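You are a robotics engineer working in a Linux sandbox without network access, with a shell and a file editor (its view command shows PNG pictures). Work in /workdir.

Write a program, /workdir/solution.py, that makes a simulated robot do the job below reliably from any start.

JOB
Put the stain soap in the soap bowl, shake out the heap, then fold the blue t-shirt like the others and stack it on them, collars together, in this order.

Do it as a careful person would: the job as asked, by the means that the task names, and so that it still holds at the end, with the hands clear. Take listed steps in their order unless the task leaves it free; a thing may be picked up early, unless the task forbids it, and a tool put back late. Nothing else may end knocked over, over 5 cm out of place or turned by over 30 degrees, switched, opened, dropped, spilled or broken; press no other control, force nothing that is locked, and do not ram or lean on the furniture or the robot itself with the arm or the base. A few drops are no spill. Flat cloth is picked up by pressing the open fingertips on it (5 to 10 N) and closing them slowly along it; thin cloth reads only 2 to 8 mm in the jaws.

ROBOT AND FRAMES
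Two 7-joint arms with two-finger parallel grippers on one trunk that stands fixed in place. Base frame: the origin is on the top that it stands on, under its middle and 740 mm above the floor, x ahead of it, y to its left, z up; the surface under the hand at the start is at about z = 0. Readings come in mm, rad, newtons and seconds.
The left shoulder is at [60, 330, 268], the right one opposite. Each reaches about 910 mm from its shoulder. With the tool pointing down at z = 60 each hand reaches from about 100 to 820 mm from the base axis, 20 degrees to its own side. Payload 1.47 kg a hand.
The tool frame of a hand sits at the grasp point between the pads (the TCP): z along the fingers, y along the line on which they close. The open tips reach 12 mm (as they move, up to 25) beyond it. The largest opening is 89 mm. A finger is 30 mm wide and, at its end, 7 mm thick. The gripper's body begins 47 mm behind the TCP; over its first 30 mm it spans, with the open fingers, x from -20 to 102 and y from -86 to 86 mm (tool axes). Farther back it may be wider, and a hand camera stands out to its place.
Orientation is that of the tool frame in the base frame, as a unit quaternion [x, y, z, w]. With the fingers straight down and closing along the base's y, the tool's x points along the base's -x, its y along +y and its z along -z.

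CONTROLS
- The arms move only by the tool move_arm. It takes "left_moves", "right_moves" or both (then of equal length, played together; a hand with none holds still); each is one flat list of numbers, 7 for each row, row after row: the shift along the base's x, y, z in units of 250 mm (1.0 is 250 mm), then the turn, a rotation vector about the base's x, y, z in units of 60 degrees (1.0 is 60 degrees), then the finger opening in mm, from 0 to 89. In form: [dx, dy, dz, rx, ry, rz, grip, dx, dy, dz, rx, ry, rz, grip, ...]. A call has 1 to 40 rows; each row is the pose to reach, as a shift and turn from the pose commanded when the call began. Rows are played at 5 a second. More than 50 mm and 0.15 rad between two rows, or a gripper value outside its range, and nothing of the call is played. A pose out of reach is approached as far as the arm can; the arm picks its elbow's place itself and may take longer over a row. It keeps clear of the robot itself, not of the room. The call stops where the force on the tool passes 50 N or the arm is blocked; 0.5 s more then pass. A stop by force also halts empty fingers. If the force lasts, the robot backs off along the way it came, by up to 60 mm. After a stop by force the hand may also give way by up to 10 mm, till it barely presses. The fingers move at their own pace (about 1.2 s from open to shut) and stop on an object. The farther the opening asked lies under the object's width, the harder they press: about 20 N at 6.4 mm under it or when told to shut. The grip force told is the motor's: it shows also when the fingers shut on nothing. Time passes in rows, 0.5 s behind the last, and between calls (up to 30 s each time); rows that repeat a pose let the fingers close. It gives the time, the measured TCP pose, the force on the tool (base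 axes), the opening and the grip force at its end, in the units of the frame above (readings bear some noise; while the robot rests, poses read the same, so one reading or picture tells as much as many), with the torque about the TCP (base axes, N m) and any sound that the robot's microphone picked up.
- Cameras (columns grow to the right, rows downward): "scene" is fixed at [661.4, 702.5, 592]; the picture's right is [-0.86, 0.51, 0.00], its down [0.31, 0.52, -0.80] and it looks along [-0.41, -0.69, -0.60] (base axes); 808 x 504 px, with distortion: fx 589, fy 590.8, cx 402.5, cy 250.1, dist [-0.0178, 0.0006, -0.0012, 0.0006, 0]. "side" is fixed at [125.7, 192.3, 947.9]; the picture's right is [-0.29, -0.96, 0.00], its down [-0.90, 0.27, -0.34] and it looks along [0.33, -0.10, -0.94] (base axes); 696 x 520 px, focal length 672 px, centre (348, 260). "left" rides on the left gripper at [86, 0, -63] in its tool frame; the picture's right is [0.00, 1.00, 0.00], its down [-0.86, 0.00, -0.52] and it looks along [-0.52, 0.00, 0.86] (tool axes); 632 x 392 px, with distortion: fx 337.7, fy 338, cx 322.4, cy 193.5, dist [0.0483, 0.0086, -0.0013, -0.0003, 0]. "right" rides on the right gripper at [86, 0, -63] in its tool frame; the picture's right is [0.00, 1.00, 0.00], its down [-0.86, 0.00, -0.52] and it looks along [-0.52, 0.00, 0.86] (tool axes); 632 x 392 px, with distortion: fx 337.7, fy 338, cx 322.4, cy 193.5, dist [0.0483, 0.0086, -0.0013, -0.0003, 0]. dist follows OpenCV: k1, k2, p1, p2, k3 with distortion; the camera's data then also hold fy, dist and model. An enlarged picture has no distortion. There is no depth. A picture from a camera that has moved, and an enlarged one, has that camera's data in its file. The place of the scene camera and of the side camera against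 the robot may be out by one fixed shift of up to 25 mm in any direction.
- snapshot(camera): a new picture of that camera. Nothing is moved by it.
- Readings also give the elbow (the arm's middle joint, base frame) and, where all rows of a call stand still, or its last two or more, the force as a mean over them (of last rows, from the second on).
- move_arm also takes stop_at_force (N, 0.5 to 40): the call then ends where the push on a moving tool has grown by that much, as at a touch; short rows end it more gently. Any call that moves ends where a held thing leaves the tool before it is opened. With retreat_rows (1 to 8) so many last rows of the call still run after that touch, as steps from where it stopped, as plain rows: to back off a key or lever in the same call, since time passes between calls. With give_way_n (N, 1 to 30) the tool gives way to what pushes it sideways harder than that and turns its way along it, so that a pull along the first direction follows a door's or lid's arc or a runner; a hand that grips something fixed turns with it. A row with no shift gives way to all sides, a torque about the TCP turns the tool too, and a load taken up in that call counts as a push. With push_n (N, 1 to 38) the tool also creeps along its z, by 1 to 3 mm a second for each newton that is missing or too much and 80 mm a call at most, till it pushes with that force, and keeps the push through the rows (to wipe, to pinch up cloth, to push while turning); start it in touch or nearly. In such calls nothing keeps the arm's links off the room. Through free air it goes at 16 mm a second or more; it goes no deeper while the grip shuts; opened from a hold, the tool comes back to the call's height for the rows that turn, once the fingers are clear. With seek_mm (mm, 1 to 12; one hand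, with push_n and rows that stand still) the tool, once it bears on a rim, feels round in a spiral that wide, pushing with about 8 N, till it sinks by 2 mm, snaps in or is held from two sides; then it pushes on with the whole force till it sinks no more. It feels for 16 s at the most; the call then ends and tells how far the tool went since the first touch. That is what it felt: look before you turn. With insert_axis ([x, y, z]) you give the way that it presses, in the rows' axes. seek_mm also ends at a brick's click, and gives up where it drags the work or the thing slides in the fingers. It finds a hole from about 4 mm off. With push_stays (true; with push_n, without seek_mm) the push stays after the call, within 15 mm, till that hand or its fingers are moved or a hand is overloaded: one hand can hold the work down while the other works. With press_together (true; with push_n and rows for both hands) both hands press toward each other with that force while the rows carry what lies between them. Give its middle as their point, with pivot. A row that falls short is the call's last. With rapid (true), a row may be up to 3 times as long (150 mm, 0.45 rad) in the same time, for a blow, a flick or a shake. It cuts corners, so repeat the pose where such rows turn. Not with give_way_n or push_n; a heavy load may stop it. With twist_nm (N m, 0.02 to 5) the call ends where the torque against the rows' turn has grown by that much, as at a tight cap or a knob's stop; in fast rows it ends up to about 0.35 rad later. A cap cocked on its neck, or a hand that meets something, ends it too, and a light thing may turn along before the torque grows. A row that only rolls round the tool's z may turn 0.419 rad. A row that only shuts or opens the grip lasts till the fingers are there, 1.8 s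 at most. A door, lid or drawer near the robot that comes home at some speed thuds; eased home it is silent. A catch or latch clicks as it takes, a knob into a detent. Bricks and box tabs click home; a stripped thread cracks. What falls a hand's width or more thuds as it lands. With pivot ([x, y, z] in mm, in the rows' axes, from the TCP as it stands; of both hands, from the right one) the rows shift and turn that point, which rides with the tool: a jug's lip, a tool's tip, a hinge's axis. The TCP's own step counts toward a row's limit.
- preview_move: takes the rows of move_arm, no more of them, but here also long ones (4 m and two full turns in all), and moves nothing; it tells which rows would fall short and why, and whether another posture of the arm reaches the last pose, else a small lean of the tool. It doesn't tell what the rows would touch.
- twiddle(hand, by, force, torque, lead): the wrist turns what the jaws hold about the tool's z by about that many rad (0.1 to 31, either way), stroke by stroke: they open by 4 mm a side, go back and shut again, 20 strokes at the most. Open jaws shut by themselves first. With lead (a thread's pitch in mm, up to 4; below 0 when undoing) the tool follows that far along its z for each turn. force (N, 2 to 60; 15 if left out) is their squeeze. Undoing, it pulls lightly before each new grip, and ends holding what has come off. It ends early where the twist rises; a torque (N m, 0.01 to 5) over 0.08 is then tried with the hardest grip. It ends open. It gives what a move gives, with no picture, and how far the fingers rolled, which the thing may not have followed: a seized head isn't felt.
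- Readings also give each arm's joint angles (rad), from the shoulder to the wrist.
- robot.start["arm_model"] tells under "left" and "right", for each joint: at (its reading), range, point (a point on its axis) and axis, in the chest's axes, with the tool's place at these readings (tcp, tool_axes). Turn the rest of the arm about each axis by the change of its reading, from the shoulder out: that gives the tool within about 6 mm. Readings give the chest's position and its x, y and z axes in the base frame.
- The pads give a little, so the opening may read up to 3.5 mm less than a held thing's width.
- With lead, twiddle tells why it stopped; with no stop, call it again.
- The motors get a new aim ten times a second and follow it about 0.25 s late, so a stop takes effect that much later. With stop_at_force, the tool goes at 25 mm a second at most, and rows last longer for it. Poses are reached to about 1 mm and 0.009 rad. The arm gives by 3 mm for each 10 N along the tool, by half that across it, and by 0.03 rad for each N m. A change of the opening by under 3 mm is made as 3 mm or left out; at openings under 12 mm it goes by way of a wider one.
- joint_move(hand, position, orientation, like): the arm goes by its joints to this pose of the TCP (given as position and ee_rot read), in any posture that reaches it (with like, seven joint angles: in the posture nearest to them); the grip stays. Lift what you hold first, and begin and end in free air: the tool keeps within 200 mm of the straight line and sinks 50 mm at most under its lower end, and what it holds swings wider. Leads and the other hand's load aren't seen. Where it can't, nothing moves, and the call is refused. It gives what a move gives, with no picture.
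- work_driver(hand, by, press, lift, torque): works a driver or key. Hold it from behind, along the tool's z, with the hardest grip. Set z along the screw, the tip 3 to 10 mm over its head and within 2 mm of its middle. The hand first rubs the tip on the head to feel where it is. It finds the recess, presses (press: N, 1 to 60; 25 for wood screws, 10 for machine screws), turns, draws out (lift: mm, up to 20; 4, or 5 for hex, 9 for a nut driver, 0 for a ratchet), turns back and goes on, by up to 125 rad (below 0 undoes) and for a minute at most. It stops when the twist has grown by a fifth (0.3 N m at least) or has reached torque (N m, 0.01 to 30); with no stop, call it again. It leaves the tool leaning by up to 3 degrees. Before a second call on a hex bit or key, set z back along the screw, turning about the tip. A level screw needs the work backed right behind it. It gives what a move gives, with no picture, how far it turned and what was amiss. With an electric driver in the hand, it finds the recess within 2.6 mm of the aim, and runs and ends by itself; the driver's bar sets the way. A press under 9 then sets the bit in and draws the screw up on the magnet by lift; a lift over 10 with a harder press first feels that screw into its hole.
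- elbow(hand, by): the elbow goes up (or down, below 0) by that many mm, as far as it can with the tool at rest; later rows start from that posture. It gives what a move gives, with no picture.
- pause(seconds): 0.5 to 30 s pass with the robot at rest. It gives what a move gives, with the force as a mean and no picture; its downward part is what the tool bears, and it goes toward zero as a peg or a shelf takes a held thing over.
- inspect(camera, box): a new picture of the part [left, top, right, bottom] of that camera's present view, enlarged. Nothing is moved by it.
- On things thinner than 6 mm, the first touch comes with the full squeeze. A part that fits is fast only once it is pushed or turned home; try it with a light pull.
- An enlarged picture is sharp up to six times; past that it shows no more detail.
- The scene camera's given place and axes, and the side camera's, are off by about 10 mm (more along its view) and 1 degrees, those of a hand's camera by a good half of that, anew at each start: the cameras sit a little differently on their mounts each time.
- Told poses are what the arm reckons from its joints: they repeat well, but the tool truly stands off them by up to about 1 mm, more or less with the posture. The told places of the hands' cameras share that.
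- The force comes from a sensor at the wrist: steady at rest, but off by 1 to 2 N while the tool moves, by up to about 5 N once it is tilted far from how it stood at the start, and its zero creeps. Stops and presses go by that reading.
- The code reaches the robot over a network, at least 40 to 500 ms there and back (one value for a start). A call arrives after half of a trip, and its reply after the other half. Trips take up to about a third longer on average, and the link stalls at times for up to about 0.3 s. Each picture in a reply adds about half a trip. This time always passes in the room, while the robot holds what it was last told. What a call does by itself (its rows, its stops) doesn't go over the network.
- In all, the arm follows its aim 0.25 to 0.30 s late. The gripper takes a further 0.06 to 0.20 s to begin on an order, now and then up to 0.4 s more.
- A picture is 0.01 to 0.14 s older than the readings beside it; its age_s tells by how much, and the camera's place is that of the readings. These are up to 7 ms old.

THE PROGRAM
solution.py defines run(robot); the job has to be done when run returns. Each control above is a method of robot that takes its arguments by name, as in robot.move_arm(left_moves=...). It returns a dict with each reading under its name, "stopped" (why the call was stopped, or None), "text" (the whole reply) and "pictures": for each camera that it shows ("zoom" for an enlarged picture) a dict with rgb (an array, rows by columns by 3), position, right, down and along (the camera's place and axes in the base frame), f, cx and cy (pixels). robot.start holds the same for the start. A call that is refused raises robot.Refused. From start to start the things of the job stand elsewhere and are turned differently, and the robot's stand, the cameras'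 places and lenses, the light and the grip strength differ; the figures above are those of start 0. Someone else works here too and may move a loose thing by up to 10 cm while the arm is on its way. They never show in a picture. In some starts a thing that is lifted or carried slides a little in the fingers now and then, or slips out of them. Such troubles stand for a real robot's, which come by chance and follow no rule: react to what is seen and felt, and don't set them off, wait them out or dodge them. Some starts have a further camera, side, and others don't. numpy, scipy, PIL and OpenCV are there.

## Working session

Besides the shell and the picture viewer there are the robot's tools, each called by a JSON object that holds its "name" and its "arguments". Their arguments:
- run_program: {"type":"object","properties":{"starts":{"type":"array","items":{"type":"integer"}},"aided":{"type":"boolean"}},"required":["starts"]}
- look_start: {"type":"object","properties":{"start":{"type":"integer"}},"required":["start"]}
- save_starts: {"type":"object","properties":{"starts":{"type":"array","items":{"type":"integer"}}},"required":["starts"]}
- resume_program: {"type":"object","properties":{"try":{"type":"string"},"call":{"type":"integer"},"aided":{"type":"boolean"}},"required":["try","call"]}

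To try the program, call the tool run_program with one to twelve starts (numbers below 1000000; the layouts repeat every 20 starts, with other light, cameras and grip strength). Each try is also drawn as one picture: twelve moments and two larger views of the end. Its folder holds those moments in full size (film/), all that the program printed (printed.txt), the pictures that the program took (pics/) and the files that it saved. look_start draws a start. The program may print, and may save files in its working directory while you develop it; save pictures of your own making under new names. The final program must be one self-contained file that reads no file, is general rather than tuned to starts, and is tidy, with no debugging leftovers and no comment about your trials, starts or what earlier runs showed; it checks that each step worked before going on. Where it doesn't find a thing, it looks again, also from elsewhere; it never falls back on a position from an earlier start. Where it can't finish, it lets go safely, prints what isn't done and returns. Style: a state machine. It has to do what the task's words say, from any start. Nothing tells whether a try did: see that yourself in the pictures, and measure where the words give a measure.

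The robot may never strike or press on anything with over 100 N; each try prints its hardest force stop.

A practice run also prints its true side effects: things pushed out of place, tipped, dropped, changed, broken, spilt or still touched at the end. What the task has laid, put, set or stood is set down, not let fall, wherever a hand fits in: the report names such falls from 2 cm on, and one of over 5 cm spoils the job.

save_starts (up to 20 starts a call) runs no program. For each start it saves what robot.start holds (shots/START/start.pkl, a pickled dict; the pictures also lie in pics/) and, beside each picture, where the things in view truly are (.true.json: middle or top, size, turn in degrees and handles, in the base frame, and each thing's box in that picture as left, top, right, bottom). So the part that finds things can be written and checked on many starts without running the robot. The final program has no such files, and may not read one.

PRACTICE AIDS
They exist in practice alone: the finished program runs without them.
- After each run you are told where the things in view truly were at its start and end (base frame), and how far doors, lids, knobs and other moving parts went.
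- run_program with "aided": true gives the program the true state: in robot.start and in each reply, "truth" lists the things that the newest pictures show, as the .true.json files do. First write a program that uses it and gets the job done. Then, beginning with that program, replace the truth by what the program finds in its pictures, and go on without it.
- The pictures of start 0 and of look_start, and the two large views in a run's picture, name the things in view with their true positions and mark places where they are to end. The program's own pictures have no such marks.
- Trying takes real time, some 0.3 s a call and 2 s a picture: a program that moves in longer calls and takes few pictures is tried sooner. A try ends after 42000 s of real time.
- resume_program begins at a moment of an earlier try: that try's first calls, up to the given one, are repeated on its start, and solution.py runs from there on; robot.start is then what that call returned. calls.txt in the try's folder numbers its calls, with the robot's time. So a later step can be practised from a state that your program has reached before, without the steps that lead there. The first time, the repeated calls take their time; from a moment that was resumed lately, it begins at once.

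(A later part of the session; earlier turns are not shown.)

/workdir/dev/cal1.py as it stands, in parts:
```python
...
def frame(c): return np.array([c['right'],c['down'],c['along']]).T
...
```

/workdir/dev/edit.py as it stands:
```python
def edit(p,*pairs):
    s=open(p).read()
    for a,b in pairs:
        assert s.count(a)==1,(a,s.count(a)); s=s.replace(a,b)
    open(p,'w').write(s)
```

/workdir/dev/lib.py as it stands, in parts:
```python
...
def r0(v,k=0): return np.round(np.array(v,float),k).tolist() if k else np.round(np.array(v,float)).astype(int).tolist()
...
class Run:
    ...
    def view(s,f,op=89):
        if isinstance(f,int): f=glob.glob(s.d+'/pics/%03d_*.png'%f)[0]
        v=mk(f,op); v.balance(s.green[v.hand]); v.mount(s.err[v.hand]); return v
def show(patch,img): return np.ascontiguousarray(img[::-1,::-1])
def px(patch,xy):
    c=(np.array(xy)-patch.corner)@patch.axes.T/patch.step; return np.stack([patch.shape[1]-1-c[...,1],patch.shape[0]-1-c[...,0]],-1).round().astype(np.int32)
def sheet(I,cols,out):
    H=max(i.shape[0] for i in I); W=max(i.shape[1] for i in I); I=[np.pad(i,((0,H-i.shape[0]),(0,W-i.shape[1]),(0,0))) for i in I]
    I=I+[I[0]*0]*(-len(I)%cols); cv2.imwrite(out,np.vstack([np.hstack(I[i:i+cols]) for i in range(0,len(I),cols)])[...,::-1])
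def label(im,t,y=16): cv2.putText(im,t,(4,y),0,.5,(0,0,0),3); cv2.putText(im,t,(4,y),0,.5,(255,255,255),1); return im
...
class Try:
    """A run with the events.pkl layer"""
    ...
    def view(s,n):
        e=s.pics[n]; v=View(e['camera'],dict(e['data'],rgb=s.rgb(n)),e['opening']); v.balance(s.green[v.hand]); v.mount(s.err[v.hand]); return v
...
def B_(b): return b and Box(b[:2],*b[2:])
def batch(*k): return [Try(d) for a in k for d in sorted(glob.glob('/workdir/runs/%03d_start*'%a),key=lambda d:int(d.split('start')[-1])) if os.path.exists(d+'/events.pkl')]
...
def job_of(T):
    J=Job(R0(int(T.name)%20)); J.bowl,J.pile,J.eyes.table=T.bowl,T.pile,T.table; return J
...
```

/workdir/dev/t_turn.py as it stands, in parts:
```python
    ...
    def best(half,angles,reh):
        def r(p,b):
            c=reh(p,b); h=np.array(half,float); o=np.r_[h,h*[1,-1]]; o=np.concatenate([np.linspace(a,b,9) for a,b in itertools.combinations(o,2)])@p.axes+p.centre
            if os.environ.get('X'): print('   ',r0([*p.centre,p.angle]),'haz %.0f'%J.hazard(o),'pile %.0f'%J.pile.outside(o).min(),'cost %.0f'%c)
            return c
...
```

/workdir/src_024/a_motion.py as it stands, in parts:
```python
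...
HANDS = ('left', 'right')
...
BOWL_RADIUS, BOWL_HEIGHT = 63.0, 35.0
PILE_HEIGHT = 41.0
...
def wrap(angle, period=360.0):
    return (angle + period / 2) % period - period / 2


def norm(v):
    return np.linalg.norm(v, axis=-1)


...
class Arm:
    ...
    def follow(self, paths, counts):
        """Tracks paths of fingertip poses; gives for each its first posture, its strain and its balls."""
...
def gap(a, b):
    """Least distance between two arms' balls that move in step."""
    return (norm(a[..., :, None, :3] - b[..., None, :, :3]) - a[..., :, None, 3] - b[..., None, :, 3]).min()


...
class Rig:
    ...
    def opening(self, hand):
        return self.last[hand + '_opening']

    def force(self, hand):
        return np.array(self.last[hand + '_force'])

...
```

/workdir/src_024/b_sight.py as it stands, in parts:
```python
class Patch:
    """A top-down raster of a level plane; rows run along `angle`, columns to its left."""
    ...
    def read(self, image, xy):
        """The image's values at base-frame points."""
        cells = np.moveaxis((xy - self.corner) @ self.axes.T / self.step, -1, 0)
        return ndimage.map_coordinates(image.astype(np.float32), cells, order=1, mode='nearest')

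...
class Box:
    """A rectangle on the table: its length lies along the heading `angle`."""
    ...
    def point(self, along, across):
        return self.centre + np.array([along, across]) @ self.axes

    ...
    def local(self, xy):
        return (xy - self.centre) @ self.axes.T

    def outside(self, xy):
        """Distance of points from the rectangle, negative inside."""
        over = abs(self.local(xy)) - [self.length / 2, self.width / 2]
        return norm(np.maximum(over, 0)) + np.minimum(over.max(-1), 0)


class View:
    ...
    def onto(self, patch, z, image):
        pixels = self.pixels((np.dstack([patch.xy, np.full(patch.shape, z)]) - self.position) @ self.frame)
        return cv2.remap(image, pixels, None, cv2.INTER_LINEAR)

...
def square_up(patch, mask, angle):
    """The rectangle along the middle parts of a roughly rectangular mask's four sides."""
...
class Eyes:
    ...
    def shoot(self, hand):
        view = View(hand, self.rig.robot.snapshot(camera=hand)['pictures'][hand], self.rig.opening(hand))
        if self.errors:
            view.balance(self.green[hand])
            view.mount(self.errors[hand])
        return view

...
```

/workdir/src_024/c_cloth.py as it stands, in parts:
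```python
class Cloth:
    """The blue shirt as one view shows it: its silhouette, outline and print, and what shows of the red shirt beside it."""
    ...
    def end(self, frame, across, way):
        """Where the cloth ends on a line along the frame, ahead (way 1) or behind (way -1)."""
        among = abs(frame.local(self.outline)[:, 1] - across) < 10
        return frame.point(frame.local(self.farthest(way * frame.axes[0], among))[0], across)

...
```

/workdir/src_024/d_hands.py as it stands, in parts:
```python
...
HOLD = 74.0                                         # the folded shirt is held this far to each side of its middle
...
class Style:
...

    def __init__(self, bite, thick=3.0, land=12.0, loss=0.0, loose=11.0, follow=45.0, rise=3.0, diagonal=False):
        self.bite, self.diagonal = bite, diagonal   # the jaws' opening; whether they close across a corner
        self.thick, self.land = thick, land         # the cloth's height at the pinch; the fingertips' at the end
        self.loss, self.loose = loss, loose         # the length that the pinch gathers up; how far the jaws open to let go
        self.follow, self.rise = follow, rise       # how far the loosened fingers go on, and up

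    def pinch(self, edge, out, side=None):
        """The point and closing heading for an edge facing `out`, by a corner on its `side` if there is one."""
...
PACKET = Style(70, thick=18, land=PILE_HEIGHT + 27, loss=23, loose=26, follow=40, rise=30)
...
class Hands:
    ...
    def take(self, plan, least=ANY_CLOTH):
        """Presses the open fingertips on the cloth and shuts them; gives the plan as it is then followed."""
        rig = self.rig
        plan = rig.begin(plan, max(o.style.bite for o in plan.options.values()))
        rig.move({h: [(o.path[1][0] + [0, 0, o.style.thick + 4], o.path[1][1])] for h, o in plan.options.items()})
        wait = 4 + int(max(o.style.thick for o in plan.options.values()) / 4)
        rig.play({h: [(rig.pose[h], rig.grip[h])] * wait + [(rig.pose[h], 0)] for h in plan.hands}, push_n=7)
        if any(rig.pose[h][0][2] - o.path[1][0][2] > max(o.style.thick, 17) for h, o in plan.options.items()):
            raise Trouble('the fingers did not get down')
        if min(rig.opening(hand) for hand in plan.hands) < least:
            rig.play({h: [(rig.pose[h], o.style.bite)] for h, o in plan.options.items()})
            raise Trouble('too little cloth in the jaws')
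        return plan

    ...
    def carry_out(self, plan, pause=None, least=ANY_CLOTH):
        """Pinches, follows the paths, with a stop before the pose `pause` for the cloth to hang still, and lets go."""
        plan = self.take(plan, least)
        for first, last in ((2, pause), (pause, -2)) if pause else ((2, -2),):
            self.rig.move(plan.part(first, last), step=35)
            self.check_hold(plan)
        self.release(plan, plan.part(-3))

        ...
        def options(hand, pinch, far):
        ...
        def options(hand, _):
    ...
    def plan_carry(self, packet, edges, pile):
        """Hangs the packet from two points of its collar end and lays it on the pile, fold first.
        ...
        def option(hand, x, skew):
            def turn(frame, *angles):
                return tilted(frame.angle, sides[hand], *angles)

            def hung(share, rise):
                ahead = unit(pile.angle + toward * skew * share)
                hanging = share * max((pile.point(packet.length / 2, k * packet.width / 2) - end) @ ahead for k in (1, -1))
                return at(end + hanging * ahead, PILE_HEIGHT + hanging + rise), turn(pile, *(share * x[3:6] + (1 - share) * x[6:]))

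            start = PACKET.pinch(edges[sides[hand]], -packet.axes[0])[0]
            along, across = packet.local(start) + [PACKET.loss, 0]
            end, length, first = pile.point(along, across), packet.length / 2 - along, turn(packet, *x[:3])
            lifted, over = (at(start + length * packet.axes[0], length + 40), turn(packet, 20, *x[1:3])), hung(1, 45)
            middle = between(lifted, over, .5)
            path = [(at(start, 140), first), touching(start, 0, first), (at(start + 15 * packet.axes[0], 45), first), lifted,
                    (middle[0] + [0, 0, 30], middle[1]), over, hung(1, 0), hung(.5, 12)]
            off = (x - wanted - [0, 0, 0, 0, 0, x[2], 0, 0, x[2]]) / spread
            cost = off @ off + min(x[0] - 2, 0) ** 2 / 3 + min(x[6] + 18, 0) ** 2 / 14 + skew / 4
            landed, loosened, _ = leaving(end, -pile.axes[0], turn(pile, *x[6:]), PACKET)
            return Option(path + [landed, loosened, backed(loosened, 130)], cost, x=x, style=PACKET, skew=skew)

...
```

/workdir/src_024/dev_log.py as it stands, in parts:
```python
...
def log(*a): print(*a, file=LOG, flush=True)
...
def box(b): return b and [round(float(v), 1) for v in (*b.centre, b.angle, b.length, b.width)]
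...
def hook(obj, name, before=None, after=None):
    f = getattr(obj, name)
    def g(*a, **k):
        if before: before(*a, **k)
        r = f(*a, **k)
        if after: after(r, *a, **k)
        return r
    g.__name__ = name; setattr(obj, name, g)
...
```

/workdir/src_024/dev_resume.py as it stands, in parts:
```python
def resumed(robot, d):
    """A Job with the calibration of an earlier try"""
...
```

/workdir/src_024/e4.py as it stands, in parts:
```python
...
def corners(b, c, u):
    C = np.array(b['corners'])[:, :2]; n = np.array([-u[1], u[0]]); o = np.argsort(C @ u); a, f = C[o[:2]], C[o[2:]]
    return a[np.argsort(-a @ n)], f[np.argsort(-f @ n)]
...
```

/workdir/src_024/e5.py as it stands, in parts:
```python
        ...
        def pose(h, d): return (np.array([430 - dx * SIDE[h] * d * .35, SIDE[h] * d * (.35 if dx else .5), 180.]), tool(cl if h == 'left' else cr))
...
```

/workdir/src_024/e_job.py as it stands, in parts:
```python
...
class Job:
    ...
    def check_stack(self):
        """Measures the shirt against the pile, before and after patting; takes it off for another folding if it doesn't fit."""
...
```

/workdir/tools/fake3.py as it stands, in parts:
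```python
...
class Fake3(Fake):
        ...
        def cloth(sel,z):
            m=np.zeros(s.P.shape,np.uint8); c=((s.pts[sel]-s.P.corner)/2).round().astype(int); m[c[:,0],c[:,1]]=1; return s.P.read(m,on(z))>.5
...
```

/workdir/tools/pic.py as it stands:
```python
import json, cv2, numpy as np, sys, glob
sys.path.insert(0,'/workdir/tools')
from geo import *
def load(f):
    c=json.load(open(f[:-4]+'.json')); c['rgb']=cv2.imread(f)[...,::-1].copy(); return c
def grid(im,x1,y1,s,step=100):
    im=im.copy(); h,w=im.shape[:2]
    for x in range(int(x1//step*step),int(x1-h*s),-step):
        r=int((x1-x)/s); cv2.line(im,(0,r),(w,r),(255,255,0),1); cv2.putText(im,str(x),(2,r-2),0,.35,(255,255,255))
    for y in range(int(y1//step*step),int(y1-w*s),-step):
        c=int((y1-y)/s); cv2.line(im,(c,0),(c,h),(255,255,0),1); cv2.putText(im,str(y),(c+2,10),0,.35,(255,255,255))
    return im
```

```bash
cd /workdir && cat > dev/pk_all.py <<'E'
# packets before each carry, with the pinch places
exec(open('/workdir/dev/lib.py').read())
I=[]
for s in sys.argv[1:]:
    T=Try(s)
    for t in [t for t in T.takes if t['state']=='stack']:
        n=max(e['n'] for e in T.looks if e['n']<t['n']); v=T.view(n); b=B_(t['shape'])
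        q=Patch(b.point(-60,0),(95,135),.55,b.angle); im=show(q,v.onto(q,14,v.rgb)); im=np.clip(im*1.35,0,255).astype(np.uint8)
        for h,col in zip(HANDS,((0,255,0),(255,0,0))):
            p,qt=t['paths'][h][1]; M=Rot.from_quat(qt).as_matrix()
            for k in (1,-1): cv2.polylines(im,[px(q,[(p+k*35*M[:,1]+j*15*M[:,0])[:2] for j in (1,-1)])],False,col,1)
        I.append(label(im,'%s:%d'%(s,t['n'])))
sheet(I,4,'/workdir/view/a.png')
E
python dev/pk_all.py 482 492 502 512
```

```text
(no output)
```

View /workdir/view/a.png

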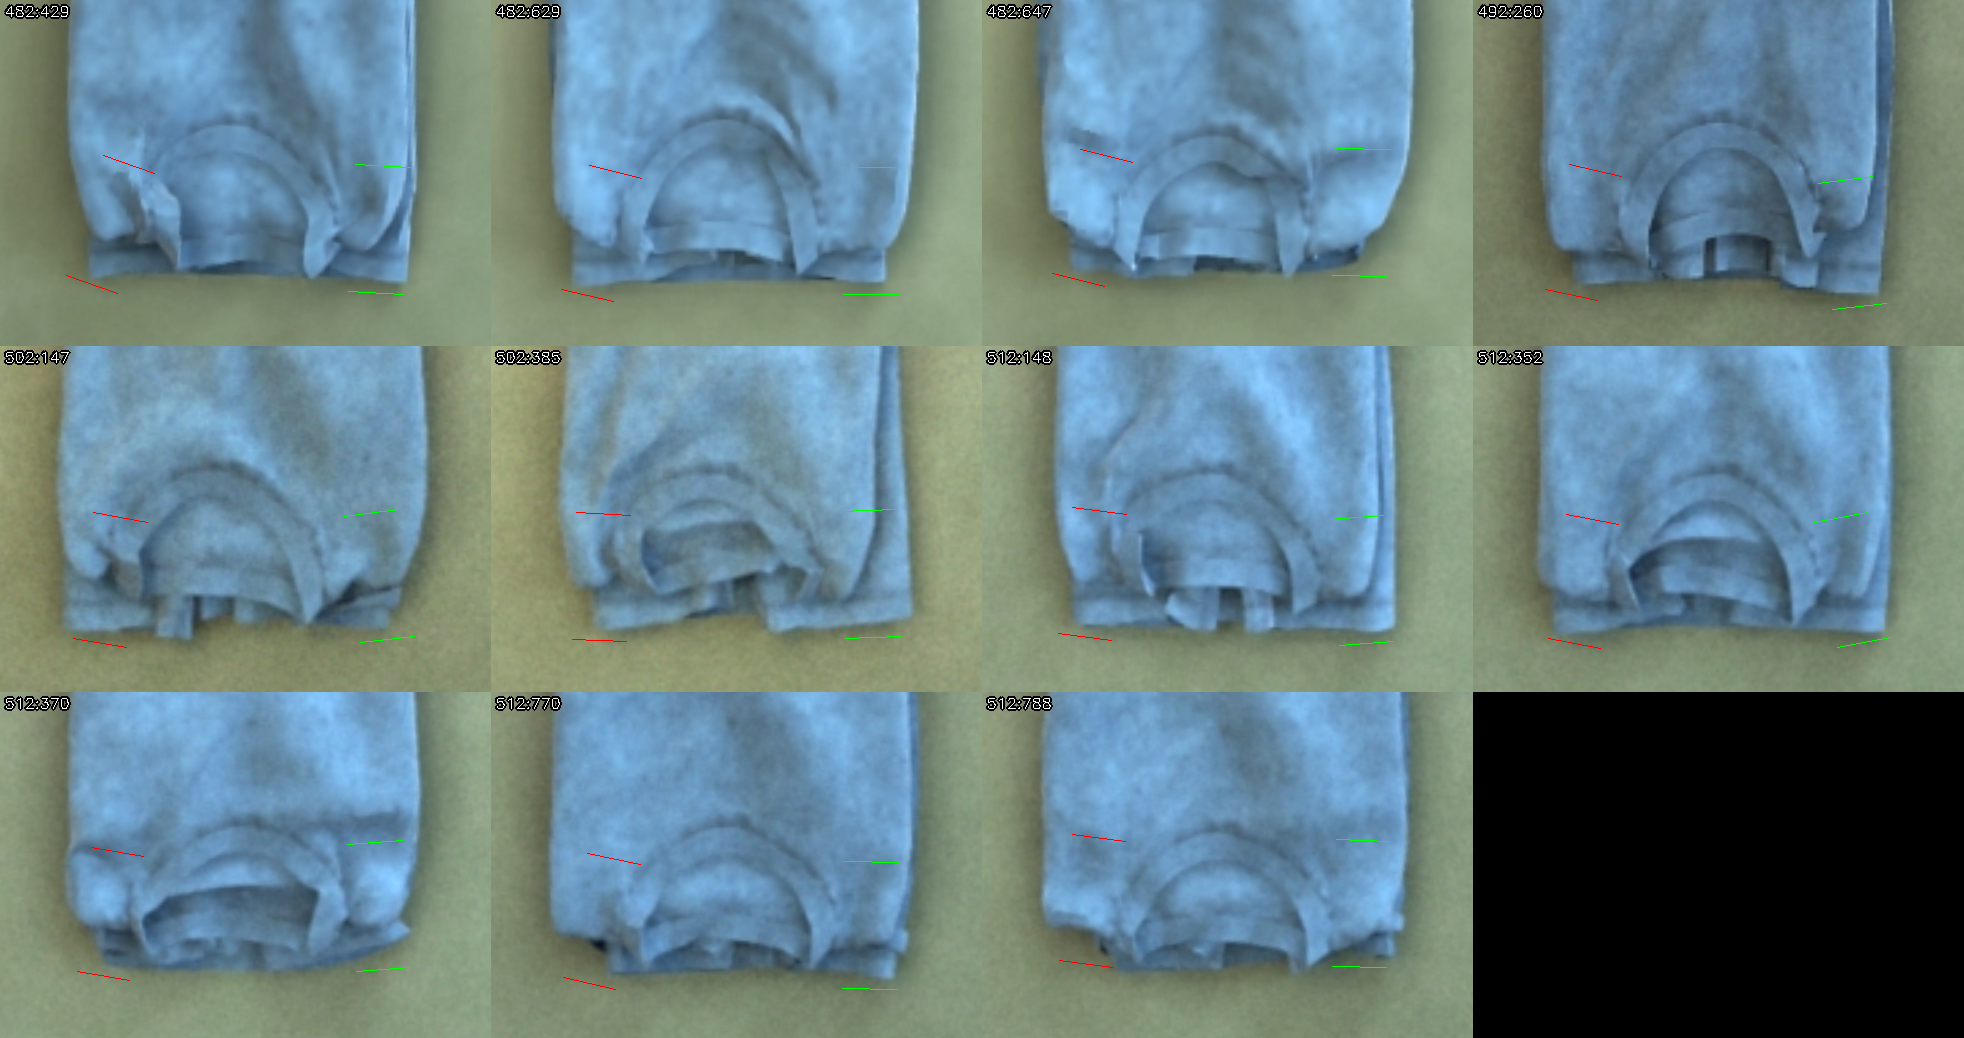

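```bash
cd /workdir && cat > dev/t_roll.py <<'E'
exec(open('/workdir/dev/lib.py').read())
src=open('/workdir/src/d_hands.py').read()
OLD="cost = off @ off + min(x[0] - 2, 0) ** 2 / 3"
def variant(k):
    G=dict(globals()); exec(src.replace(OLD,"cost = off @ off + %f * min(sides[hand] * x[1], 0) ** 2 + min(x[0] - 2, 0) ** 2 / 3"%k),G); return G['Hands']
def gaps(J,plan):
    B={h:J.rig.arms[h].follow([o.path],[3]*(len(o.path)-1))[2][0] for h,o in plan.options.items()}
    g=[gap(B['left'][k],B['right'][k]) for k in range(0,len(B['left']),3)]; return r0(g)
for a in sys.argv[1:]:
    s,n=a.split(':'); T=Try(s); t=next(t for t in T.takes if t['n']==int(n)); J=job_of(T); J.pile=B_(t['pile']); b=B_(t['shape'])
    J.rig.obstacles=[(lambda xy: norm(xy - J.bowl) - BOWL_RADIUS, BOWL_HEIGHT), (lambda xy: J.pile.outside(xy), PILE_HEIGHT)]
    c=Cloth(T.view(max(e['n'] for e in T.looks if e['n']<t['n'])),T.table,14)
    for k,hold in ((0,74),(.04,74),(.1,74),(.1,66)):
        plan=variant(k)(J.rig).plan_carry(b,{side:c.end(b,side*hold,-1) for side in (1,-1)},J.pile)
        print(a,k,hold,'cost %.0f'%plan.cost,*[r0(plan.options[h].x) for h in HANDS],plan.options['left'].skew,'gaps',gaps(J,plan),flush=True)
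E
python dev/t_roll.py 512:352 512:770 482:429 503:288 505:127 > /tmp/r0.txt & python dev/t_roll.py 492:260 502:385 508:310 375:129; wait; cat /tmp/r0.txt
```

```text
492:260 0 74 cost 80 [3, 1, -1, 38, -25, -6, -22, -47, -3] [4, -11, -4, 37, -58, -14, 47, -34, -13] 24 gaps [52, 59, 58, 34, 40, 55, 80, 51, 35, 35, 111]
492:260 0.04 74 cost 82 [3, 0, -1, 13, -29, -2, -20, -53, -3] [8, -9, -11, 43, -59, -26, 55, -30, -19] 12 gaps [54, 54, 54, 28, 64, 85, 87, 44, 30, 30, 107]
492:260 0.1 74 cost 87 [3, 0, -1, 13, -29, -2, -20, -53, -3] [8, -9, -11, 43, -59, -26, 55, -30, -19] 12 gaps [54, 54, 54, 28, 64, 85, 87, 44, 30, 30, 107]
492:260 0.1 66 cost 87 [3, 2, 5, 14, -28, 12, -18, -42, 5] [7, -9, -10, 35, -58, -24, 46, -27, -22] 12 gaps [49, 49, 48, 25, 51, 73, 82, 44, 25, 25, 100]
502:385 0 74 cost 60 [4, 0, 2, 26, -25, 1, -7, -31, -4] [7, -7, -3, 40, -48, -13, 22, -49, -1] 24 gaps [55, 55, 55, 32, 42, 64, 75, 44, 35, 36, 96]
502:385 0.04 74 cost 63 [4, 0, 2, 26, -25, 1, -7, -31, -4] [7, -6, -5, 36, -56, -11, 22, -49, -1] 24 gaps [55, 55, 55, 32, 45, 71, 85, 49, 35, 36, 97]
502:385 0.1 74 cost 66 [4, 0, 2, 26, -25, 1, -7, -31, -4] [7, -6, -5, 36, -56, -11, 22, -49, -1] 24 gaps [55, 55, 55, 32, 45, 71, 85, 49, 35, 36, 97]
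502:385 0.1 66 cost 64 [2, 2, -2, 22, -18, -1, -12, -33, -4] [6, -7, -10, 47, -40, -19, 39, -24, -10] 24 gaps [49, 49, 48, 29, 50, 77, 80, 55, 31, 32, 82]
508:310 0 74 cost 41 [7, -10, -4, 49, -47, 2, 26, -30, -3] [7, -5, 17, 10, 5, 18, 25, 15, 19] 24 gaps [66, 66, 66, 66, 116, 133, 133, 125, 125, 96, 114]
508:310 0.04 74 cost 43 [8, -5, -4, 49, -48, -6, 26, -30, -3] [5, -2, 14, 17, -9, 8, 24, 12, 23] 24 gaps [60, 60, 60, 60, 100, 127, 127, 122, 124, 101, 113]
508:310 0.1 74 cost 44 [9, -2, -4, 51, -45, 1, 24, -31, -4] [8, -1, 20, 28, -4, 20, 14, 2, 20] 24 gaps [55, 55, 55, 55, 99, 126, 126, 121, 116, 116, 121]
508:310 0.1 66 cost 51 [5, -7, -2, 51, -45, 1, 30, -26, -8] [6, -1, 17, 14, 4, 15, 17, 12, 11] 24 gaps [54, 54, 54, 53, 98, 116, 116, 108, 107, 92, 93]
375:129 0 74 cost 34 [5, -11, -20, 21, -57, -28, 11, -35, -19] [6, -9, 5, 18, -4, 10, 25, -2, -1] 0 gaps [55, 55, 55, 55, 105, 122, 122, 120, 99, 89, 99]
375:129 0.04 74 cost 36 [3, -4, -12, 27, -42, -22, 6, -35, -16] [2, -5, 0, 29, 11, -3, 23, 2, 0] 12 gaps [46, 46, 46, 46, 104, 128, 128, 125, 120, 110, 113]
375:129 0.1 74 cost 37 [3, -4, -12, 27, -42, -22, 6, -35, -16] [2, -5, 0, 29, 11, -3, 23, 2, 0] 12 gaps [46, 46, 46, 46, 104, 128, 128, 125, 120, 110, 113]
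375:129 0.1 66 cost 44 [2, -5, -11, 13, -52, -15, 10, -39, -10] [1, -3, 3, 25, 9, 0, 21, 7, 3] 12 gaps [39, 39, 39, 39, 98, 114, 114, 112, 110, 86, 101]
512:352 0 74 cost 78 [2, -4, 10, 6, -31, 15, -24, -51, 4] [5, -18, -9, 38, -57, -20, 53, -32, -15] 12 gaps [71, 72, 72, 43, 70, 77, 78, 42, 44, 44, 126]
512:352 0.04 74 cost 83 [1, 0, 10, 26, -36, 15, -20, -46, 11] [5, -9, -6, 35, -58, -15, 40, -38, -15] 12 gaps [61, 61, 60, 30, 30, 38, 50, 29, 33, 33, 114]
512:352 0.1 74 cost 92 [5, -6, 4, 21, -37, 4, -18, -51, 8] [4, -7, -10, 38, -63, -20, 49, -31, -16] 12 gaps [28, 31, 30, 18, 43, 59, 62, 33, 25, 25, 104]
512:352 0.1 66 cost 88 [2, 1, 5, 26, -31, 2, -17, -43, 8] [7, -8, -13, 42, -64, -26, 34, -39, -10] 12 gaps [52, 52, 51, 23, 43, 68, 71, 39, 23, 23, 95]
512:770 0 74 cost 74 [3, 4, -1, 3, -26, -7, -22, -43, 2] [3, -12, -12, 38, -59, -18, 52, -32, -20] 12 gaps [67, 77, 75, 52, 79, 98, 100, 55, 52, 52, 135]
512:770 0.04 74 cost 74 [6, 0, 3, 17, -31, 7, -19, -45, 7] [6, -7, -4, 30, -59, -5, 47, -27, -16] 12 gaps [49, 50, 50, 32, 42, 55, 68, 35, 34, 34, 112]
512:770 0.1 74 cost 80 [3, 4, -1, 3, -26, -7, -22, -43, 2] [8, -6, -10, 40, -59, -16, 42, -34, -10] 12 gaps [66, 67, 67, 38, 76, 100, 102, 51, 40, 43, 118]
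512:770 0.1 66 cost 80 [5, 2, 0, 24, -31, -5, -20, -40, 0] [5, -8, -10, 33, -60, -21, 34, -35, -15] 12 gaps [46, 46, 45, 29, 33, 44, 57, 37, 29, 29, 95]
482:429 0 74 cost 69 [1, -5, -3, 30, -16, 6, -8, -29, 1] [6, -11, -18, 43, -41, -34, 33, -49, -14] 24 gaps [55, 57, 56, 37, 46, 46, 69, 61, 38, 40, 127]
482:429 0.04 74 cost 66 [1, -5, 0, 23, -21, 5, -8, -29, 4] [6, -8, -15, 41, -41, -15, 38, -19, -20] 24 gaps [47, 48, 47, 32, 48, 69, 81, 54, 32, 35, 78]
482:429 0.1 74 cost 79 [0, -3, -3, 30, -21, -2, 2, -31, -1] [8, -6, -22, 52, -32, -34, 42, -50, -20] 24 gaps [52, 52, 51, 30, 49, 70, 70, 58, 32, 34, 123]
482:429 0.1 66 cost 81 [-2, 3, 0, 19, -22, -4, -14, -25, 1] [5, -5, -11, 52, -33, -28, 34, -20, -16] 24 gaps [52, 50, 50, 31, 55, 65, 65, 49, 40, 40, 83]
503:288 0 74 cost 47 [10, -16, 14, 36, -58, 35, 25, -36, 16] [1, -14, 2, 19, 1, 5, 20, 5, 8] 12 gaps [56, 56, 56, 53, 110, 130, 130, 126, 124, 98, 77]
503:288 0.04 74 cost 53 [6, -5, 17, 56, -36, 11, 27, -37, 17] [0, -4, 3, 19, 6, -5, 21, 4, 7] 24 gaps [54, 54, 54, 53, 105, 129, 129, 123, 124, 103, 63]
503:288 0.1 74 cost 55 [6, -2, 15, 59, -44, 11, 27, -37, 17] [1, -1, 1, 19, 9, -5, 29, -2, 11] 24 gaps [54, 54, 54, 53, 114, 133, 133, 124, 102, 101, 64]
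503:288 0.1 66 cost 61 [7, -5, 15, 36, -61, 20, 21, -48, 14] [1, 0, -2, 20, -1, -12, 23, 2, -2] 24 gaps [52, 52, 52, 50, 99, 113, 113, 111, 110, 110, 102]
505:127 0 74 cost 41 [5, -8, -10, 13, -60, -23, -4, -53, -24] [9, -6, 6, 22, -16, 6, 25, 6, -1] 0 gaps [54, 54, 54, 53, 98, 106, 106, 123, 113, 82, 93]
505:127 0.04 74 cost 40 [4, -7, -9, 14, -55, -9, -2, -46, -19] [4, -4, 5, 22, 5, 5, 22, -6, 5] 0 gaps [58, 58, 58, 58, 115, 130, 130, 127, 113, 82, 96]
505:127 0.1 74 cost 44 [8, -6, -18, 15, -57, -21, 0, -45, -23] [6, -4, 5, 30, -3, 2, 22, 5, 5] 0 gaps [54, 54, 54, 54, 109, 126, 126, 127, 109, 75, 86]
505:127 0.1 66 cost 53 [5, -7, -14, 13, -66, -34, -5, -60, -16] [6, -3, 5, 27, 5, 2, 18, -6, 5] 0 gaps [48, 48, 48, 48, 105, 117, 117, 114, 105, 79, 93]
```

```bash
cd /workdir && cat src/dev_resume.py tools/xbuild.sh src/x3.py src/x2.py; sed -n '340,358p' runs/024_start512/calls.txt | cut -c1-200; awk '/^  34[6-9] |^  35[0-6] /' runs/024_start512/log.txt | cut -c1-330
```

```text
def resumed(robot, d):
    """A Job with the calibration of an earlier try"""
    R = Spy(robot); n = int(d.split('start')[-1])
    R.start = R.last = {**pickle.load(open('/workdir/shots/%d/start.pkl' % (n % 20), 'rb')), **robot.start}
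    J = Job(R); E = pickle.load(open('/workdir/runs/%s/events.pkl' % d, 'rb')); c = [e for e in E if e['kind'] == 'calib'][-1]; EV.append(c)
    B = lambda b: Box(b[:2], *b[2:]); s = [e for e in E if e['kind'] == 'spot'][-1]
    J.eyes.green, J.eyes.errors, J.eyes.table, J.bowl, J.pile, J.soap_done = c['green'], c['errors'], B(c['table']), c['bowl'], B(c['pile']), True
    J.spot, J.rough_spot = B(s['box']), B(s['rough']); J.frame = J.spot; J.shirt_at = J.spot.point(200, 0); instrument(J, R)
    return J, R
def stepwise(J, R, stops):
    """Splits carry_out for pictures"""
    def carry_out(plan):
        H = J.hands; log('ways', {h: getattr(o, 'way', None) for h, o in plan.options.items()})
        H.take(plan, [o.style for o in plan.options.values()]); R.extra('pinch', *plan.hands); first = 2
        for k in stops:
            J.rig.move(plan.part(first, k + 1), step=35); first = k + 1; R.extra('at%d' % k, 'scene', *plan.hands)
        J.rig.move(plan.part(first, -2), step=35); R.extra('held', *plan.hands); H.release(plan.part(-3))
    J.hands.carry_out = carry_out
def run(robot):
    try: experiment(robot)
    except Exception: log(traceback.format_exc()); print('crash')
    log('END real %.0f' % (time.time() - T0))
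#!/bin/sh
cd /workdir/src; cat a_motion.py b_sight.py c_cloth.py d_hands.py e_job.py dev_log.py dev_resume.py $1.py > ../solution.py; python -m py_compile ../solution.py && wc -l ../solution.py
def experiment(robot):
    J, R = resumed(robot, '011_start63'); rig = J.rig
    R.state = 'x'; cloth = Cloth(J.eyes.shoot('right'), J.eyes.table, 4); a, b = cloth.tips()[0]; log(a, b)
    R.tag = 'z'
    for tip in (a, b):
        v = J.eyes.above(tip, 250); hand = v.hand
        p = v.pixels((at(tip, 8) - v.position) @ v.frame); log(p)
        R.inspect(camera=hand, box=[int(p[0] - 90), int(p[1] - 70), int(p[0] + 90), int(p[1] + 70)]) if False else None
        L = robot.inspect(camera=hand, box=[int(p[0] - 100), int(p[1] - 75), int(p[0] + 100), int(p[1] + 75)])
        cv2.imwrite('zoom%d.png' % R.n, np.ascontiguousarray(L['pictures']['zoom']['rgb'][..., ::-1]))
    rig.rest()
    def prev(aims):
        try:
            L = robot.preview_move(**{h + '_moves': rig.rows(h, [(p, rig.grip[h]) for p in ps]) for h, ps in aims.items()})
            log({k: v for k, v in L.items() if k != 'pictures'})
        except robot.Refused as e: log('REF', e)
    P = lambda x, y, z, c=0, l=0, t=None: (np.array([x, y, z], float), tool(c, l, t))
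    prev({'left': [P(400, 200, 300), P(400, 100, 200)]})
    prev({'left': [P(400, 200, 300), P(1000, 100, 200), P(400, 100, 200)]})
    for d in (90, 70, 55, 45, 35):
        log('d', d); prev({'left': [P(400, 200, 300, 90), P(400, d, 200, 90)], 'right': [P(400, -200, 300, -90), P(400, -d, 200, -90)]})
def experiment(robot):
    J, R = resumed(robot, '011_start63'); stepwise(J, R, (3,))
    R.state = 'stack'; cloth = J.cloth = Cloth(J.eyes.shoot('right' if J.rig.pose['right'][0][2] > J.rig.pose['left'][0][2] else 'left'), J.eyes.table, 20)
    packet = square_up(cloth.patch, cloth.mask, J.frame.angle)
    corners = {side: cloth.end(packet, side * 74, -1) for side in (1, -1)}
    log(box(packet), corners); plan = J.hands.plan_carry(packet, corners, J.pile); print(plan.cost, {h: o.way for h, o in plan.options.items()})
    J.hands.carry_out(plan); J.frame, J.shirt_at = J.pile, J.pile.centre; J.check_stack()
    R.tag = 'end'; J.eyes.above(J.pile.point(-150, 0), 260); R.snapshot(camera='scene')
340 983.5 s move_arm
341 986.5 s joint_move
342 987.0 s snapshot
343 989.4 s move_arm
344 992.2 s joint_move
345 995.1 s joint_move
346 995.5 s snapshot
347 1005.4 s joint_move
348 1006.9 s move_arm
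349 1011.1 s joint_move
350 1015.0 s joint_move
351 1015.4 s preview_move
352 1017.7 s move_arm
353 1022.7 s move_arm
354 1026.5 s move_arm
355 1028.9 s move_arm
356 1032.9 s joint_move
357 1036.9 s joint_move
358 1038.7 s move_arm
  346 joint_move t 995.1 real 2   R [422, -161, 422] 88.8 [0.4, 0.5, 0.1]   | q [0.2, -0.4, -0.0, 2.0, 0.5, 1.5, -1.5]
  347 snapshot t 0.0 real 1 right  {'own_corners': [[429, -235, 14], [404, -230, 16], [364, -104, 14], [460, -94, 17]], 'neck': [417, -220, 14], 'lies_open': 0.25, 'top_z': 40.0}
  348 joint_move t 1005.4 real 6   R [326, -389, 404] 88.8 [0.1, 0.1, 0.9]   | q [-0.2, -0.8, -0.0, 2.2, 0.0, 1.5, -0.0]
  349 move_arm t 1006.9 real 1 1  L [326, 389, 403] 69.6 [0.3, 0.3, -0.1] R [326, -389, 404] 70.0 [-0.1, 0.2, 1.1]   | q [-0.2, -0.8, -0.0, 2.2, 0.0, 1.5, -0.0] [-0.2, -0.8, -0.0, 2.2, 0.0, 1.5, -0.0]
  350 joint_move t 1011.1 real 3   R [343, -215, 163] 70.0 [0.4, 0.1, 1.2]   | q [0.4, -0.8, -0.0, 3.0, -0.0, 0.6, -2.6]
  351 joint_move t 1015.0 real 3   L [496, -211, 164] 69.6 [0.3, 0.3, -0.1]   | q [0.9, 0.9, 0.0, 0.9, -0.1, 1.3, 1.1]
  353 move_arm t 1017.7 real 9 3  L [495, -213, 48] 69.6 [0.2, 0.3, -0.2] R [343, -215, 49] 70.0 [0.3, -0.1, 1.1]   | q [0.9, 1.0, 0.0, 1.0, -0.1, 1.1, 1.1] [0.5, -0.2, -0.1, 3.1, 0.0, -0.0, -2.6]
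  354 move_arm t 1022.7 real 63 9 {'push_n': 7} L [498, -213, 33] 7.2 [0.0, 0.8, 6.3] R [348, -212, 34] 3.1 [-0.3, 0.9, 6.1]   | q [0.9, 1.0, 0.0, 1.0, -0.1, 1.1, 1.1] [0.6, -0.1, -0.2, 3.1, -0.0, -0.1, -2.6]
  355 move_arm t 1026.5 real 67 1  L [497, -213, 33] 69.6 [0.4, 0.2, -0.1] R [348, -212, 35] 70.3 [0.3, 0.1, 1.2]   | q [0.9, 1.0, 0.0, 1.0, -0.1, 1.1, 1.1] [0.6, -0.1, -0.2, 3.1, -0.0, -0.1, -2.6]
  356 move_arm t 1028.9 real 20 3  L [497, -212, 146] 69.6 [0.2, 0.4, -0.2] R [348, -212, 153] 70.3 [0.1, 0.0, 1.0]   | q [0.9, 0.9, 0.0, 0.9, -0.1, 1.3, 1.1] [0.4, -0.7, -0.1, 3.0, -0.0, 0.6, -2.6]
```

```bash
cd /workdir && python - <<'E'
exec(open('dev/edit.py').read())
edit('src/d_hands.py',
("loose=11.0, follow=45.0, rise=3.0, diagonal=False):","loose=11.0, follow=45.0, rise=3.0, diagonal=False, press=7.0):"),
("""        self.follow, self.rise = follow, rise       # how far the loosened fingers go on, and up
""","""        self.follow, self.rise = follow, rise       # how far the loosened fingers go on, and up
        self.press = press                          # how hard the open fingertips press, in N
"""),
("for h in plan.hands}, push_n=7)","for h in plan.hands},\n                 push_n=max(o.style.press for o in plan.options.values()))"),
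("cost = off @ off + min(x[0] - 2, 0) ** 2 / 3 + min(x[6] + 18, 0) ** 2 / 14 + skew / 4","cost = off @ off + min(x[0] - 2, 0) ** 2 / 3 + ROLLW * min(sides[hand] * x[1], 0) ** 2 + min(x[6] + 18, 0) ** 2 / 14 + skew / 4"))
E
cat > src/x4_body.py <<'E'
def experiment(robot):
    global ROLLW, HOLD
    J, R = resumed(robot, TRY); rig = J.rig; ROLLW, HOLD, PACKET.press = V[:3]
    E = pickle.load(open('/workdir/runs/%s/events.pkl' % TRY, 'rb')); t = next(e for e in E if e['kind'] == 'take' and e['n'] == TAKE); J.pile = Box(t['pile'][:2], *t['pile'][2:])
    rig.obstacles = [(lambda xy: norm(xy - J.bowl) - BOWL_RADIUS, BOWL_HEIGHT), (lambda xy: J.pile.outside(xy), PILE_HEIGHT)]
    R.state = 'stack'; cloth = J.cloth = Cloth(J.eyes.shoot(max(HANDS, key=lambda h: rig.pose[h][0][2])), J.eyes.table, 14)
    packet = square_up(cloth.patch, cloth.mask, J.frame.angle)
    plan = J.hands.plan_carry(packet, {side: cloth.end(packet, side * HOLD, -1) for side in (1, -1)}, J.pile)
    print(V, 'cost %.0f' % plan.cost, [r0(plan.options[h].x) for h in HANDS])
    hook(J.hands, 'take', after=lambda *a, **k: print('openings', [rig.opening(h) for h in HANDS], [rig.force(h)[2] for h in HANDS]))
    if not V[3]: return J.hands.take(plan)
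    J.hands.carry_out(plan, pause=6); J.frame, J.shirt_at = J.pile, J.pile.centre; J.check_stack(); p, b = J.pile, J.shape
    print('stack', box(b), 'off', r0(p.local(b.corners()) - p.local(p.corners())), 'turn', wrap(b.angle - p.angle))
E
cat > tools/x4.sh <<'E'
#!/bin/sh
cd /workdir; (echo "TRY, TAKE, V = '$1', $2, ($3)"; cat src/x4_body.py) > src/x4.py; tools/xbuild.sh x4
E
chmod +x tools/x4.sh; tools/x4.sh 024_start512 352 "0, 74, 9.5, 0"
```

```text
1657 ../solution.py
```

{"name": "resume_program", "arguments": {"try": "024_start512", "call": 345, "aided": true}}

```text
start 512: the program ran to its end; ended at 1025 s after 8 calls; force stops 0; side effects: wj tee is still touched; picture: runs/025_start512/film.png
truly, at the start (base frame, mm): stain soap middle [586.0, 172.0, 13.0], turned -96.0 degrees; bowl top [125.0, -153.0, 5.0], turned -119.0 degrees; blue painting t-shirt middle [410.0, 200.0, 35.0], its own corners (two of the hem, then the upper outer ends) [[419.0, 280.0, 2.0], [433.0, 202.0, 1.0], [310.0, 190.0, 1.0], [486.0, 255.0, 3.0]], the middle of its top edge [351.0, 111.0, 2.0], 17% lying open
truly, at the end (base frame, mm): stain soap middle [133.0, -149.0, 18.0], turned 39.0 degrees; bowl top [125.0, -153.0, 5.0], turned -119.0 degrees; blue painting t-shirt middle [402.0, -119.0, 11.0], its own corners (two of the hem, then the upper outer ends) [[598.0, -12.0, 7.0], [554.0, -141.0, 2.0], [384.0, -254.0, 1.0], [277.0, 83.0, 18.0]], the middle of its top edge [307.0, -196.0, 15.0], 50% lying open; soap bowl middle [125.0, -153.0, 18.0], turned -119.0 degrees
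(0, 74, 9.5, 0) cost 94 [[5, 2, -2, 5, -28, 5, -15, -47, -5], [7, -17, -11, 50, -45, -24, 29, -22, -16]]
openings [5.5, 7.6] [np.float64(9.5), np.float64(8.5)]
```

```bash
cd /workdir; ls runs/025_start512; cat runs/025_start512/log.txt | cut -c1-220
```

```text
calls.txt
events.pkl
film
film.png
log.txt
pics
printed.txt
solution.py
v001.png
  1 snapshot t 0.0 real 1 right  {'own_corners': [[598, -11, 9], [552, -115, 2], [378, -248, 2], [276, 103, 12]], 'neck': [303, -175, 13], 'lies_open': 0.53, 'top_z': 47.0}
  2 joint_move t 1007.8 real 14   R [326, -389, 404] 88.8 [0.0, -0.2, 0.9]   | q [-0.2, -0.8, -0.0, 2.2, 0.0, 1.5, -0.0]
  3 move_arm t 1009.8 real 2 1  L [326, 389, 404] 69.6 [0.4, 0.1, -0.1] R [326, -389, 403] 69.6 [0.1, 0.1, 0.9]   | q [-0.2, -0.8, 0.0, 2.2, 0.0, 1.5, -0.1] [-0.2, -0.8, -0.0, 2.2, 0.0, 1.5, -0.0]
  4 joint_move t 1014.3 real 5   R [339, -264, 162] 69.6 [0.4, 0.3, 1.0]   | q [0.2, -0.9, -0.0, 3.0, 0.1, 0.7, -2.8]
  5 joint_move t 1017.5 real 3   L [495, -191, 164] 69.6 [0.2, 0.4, 0.0]   | q [0.9, 1.0, 0.0, 0.7, -0.1, 1.5, 0.8]
  preview every row is in reach
take cost 93.8 {'left': ([495, -189, 1], -3, 5, '->', [917, 134, 80], [5, 2, -2, 5, -28, 5, -15, -47, -5], 12), 'right': ([346, -261, 4], 167, 18, '->', [783, 37, 78], [7, -17, -11, 50, -45, -24, 29, -22, -16], 12)}
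  7 move_arm t 1019.8 real 2 3  L [496, -191, 47] 69.6 [0.4, 0.3, 0.2] R [339, -264, 48] 69.6 [0.3, 0.1, 1.4]   | q [0.9, 1.0, 0.0, 0.9, -0.1, 1.2, 0.9] [0.4, -0.3, -0.2, 3.1, 0.1, 0.0, -2.9]
  8 move_arm t 1024.8 real 116 9 {'push_n': 9.5} L [498, -190, 26] 5.5 [1.1, 2.3, 9.5] R [347, -261, 30] 7.6 [-0.8, 1.3, 8.5]   | q [0.9, 1.1, 0.0, 1.0, -0.1, 1.2, 0.9] [0.7, -0.2, -0.5, 3.1, 0.1, -0.1, -2.8]
END real 5922
```

View /workdir/runs/025_start512/v001.png

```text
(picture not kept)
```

```bash
cd /workdir && cat > dev/empties.py <<'E'
exec(open('/workdir/dev/lib.py').read())
I=[]; allrows=[]
for T in batch(24):
    L=open(T.d+'/log.txt').read().split('\n')
    for i,l in enumerate(L):
        if 'push_n' not in l: continue
        n=int(l.split()[0]); t=[t for t in T.takes if t['n']<n][-1]
        g=lambda l:[(h,float(o),float(f)) for h,o,f in re.findall(r'([LR]) \[[^\]]*\] ([\d.]+) \[[^\]]*, (-?[\d.]+)\]',l.split('| q')[0])]
        now,bef=g(l),g(L[i-1]); zs=re.findall(r'[LR] \[-?\d+, -?\d+, (-?\d+)\]',l)
        for (h,o,f),(_,_,f0),z in zip(now,bef,zs): allrows.append((t['state'],o,f,f0))
        if min(o for _,o,_ in now)<.8:
            print(T.name,n,t['state'],now,'before',[f for *_,f in bef],'z',zs)
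            k=max(e['n'] for e in T.looks if e['n']<t['n']); v=T.view(k); P={h:p[1] for h,p in t['paths'].items()}
            q=Patch(np.mean([p[0][:2] for p in P.values()],0),(260,260),1.3); im=show(q,v.onto(q,4,v.rgb))
            for (h,o,f) in now:
                p,qt=P[{'L':'left','R':'right'}[h]]; M=Rot.from_quat(qt).as_matrix()
                for s in (1,-1): cv2.polylines(im,[px(q,[(p+s*22*M[:,1]+j*15*M[:,0])[:2] for j in (1,-1)])],False,(255,0,0) if o<.8 else (0,255,0),2)
            I.append(label(im,'%s:%d %s'%(T.name,n,t['state'])))
sheet(I,4,'/workdir/view/a.png')
print(len(allrows),'pinches; free-air reading',r0(np.percentile([r[3] for r in allrows],[0,5,50,95,100]),1))
E
python dev/empties.py
```

```text
481 249 fold_side [('L', 0.0, 6.0), ('R', 4.8, 7.5)] before [0.3, 0.1] z ['29', '30']
481 263 fold_side [('L', 0.0, 7.3), ('R', 4.8, 7.9)] before [0.2, 0.2] z ['29', '32']
481 428 fold_side [('L', 0.0, 6.7), ('R', 3.7, 8.0)] before [0.5, 0.0] z ['29', '27']
510 185 shake_out [('L', 0.0, 8.3), ('R', 3.7, 7.0)] before [-0.2, -0.4] z ['25', '25']
510 199 shake_out [('L', 0.0, 7.9), ('R', 2.7, 7.3)] before [0.5, -0.4] z ['24', '25']
514 188 shake_out [('L', 0.0, -0.4), ('R', 3.3, 7.4)] before [-0.3, 0.0] z ['-28', '28']
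516 166 shake_out [('L', 0.0, 7.6), ('R', 3.1, 6.2)] before [0.2, 0.0] z ['28', '25']
516 182 shake_out [('L', 0.0, 9.1), ('R', 2.9, 6.7)] before [0.1, 0.1] z ['29', '25']
516 pinches; free-air reading [-1.2, -0.5, 0.1, 0.9, 1.9]
```

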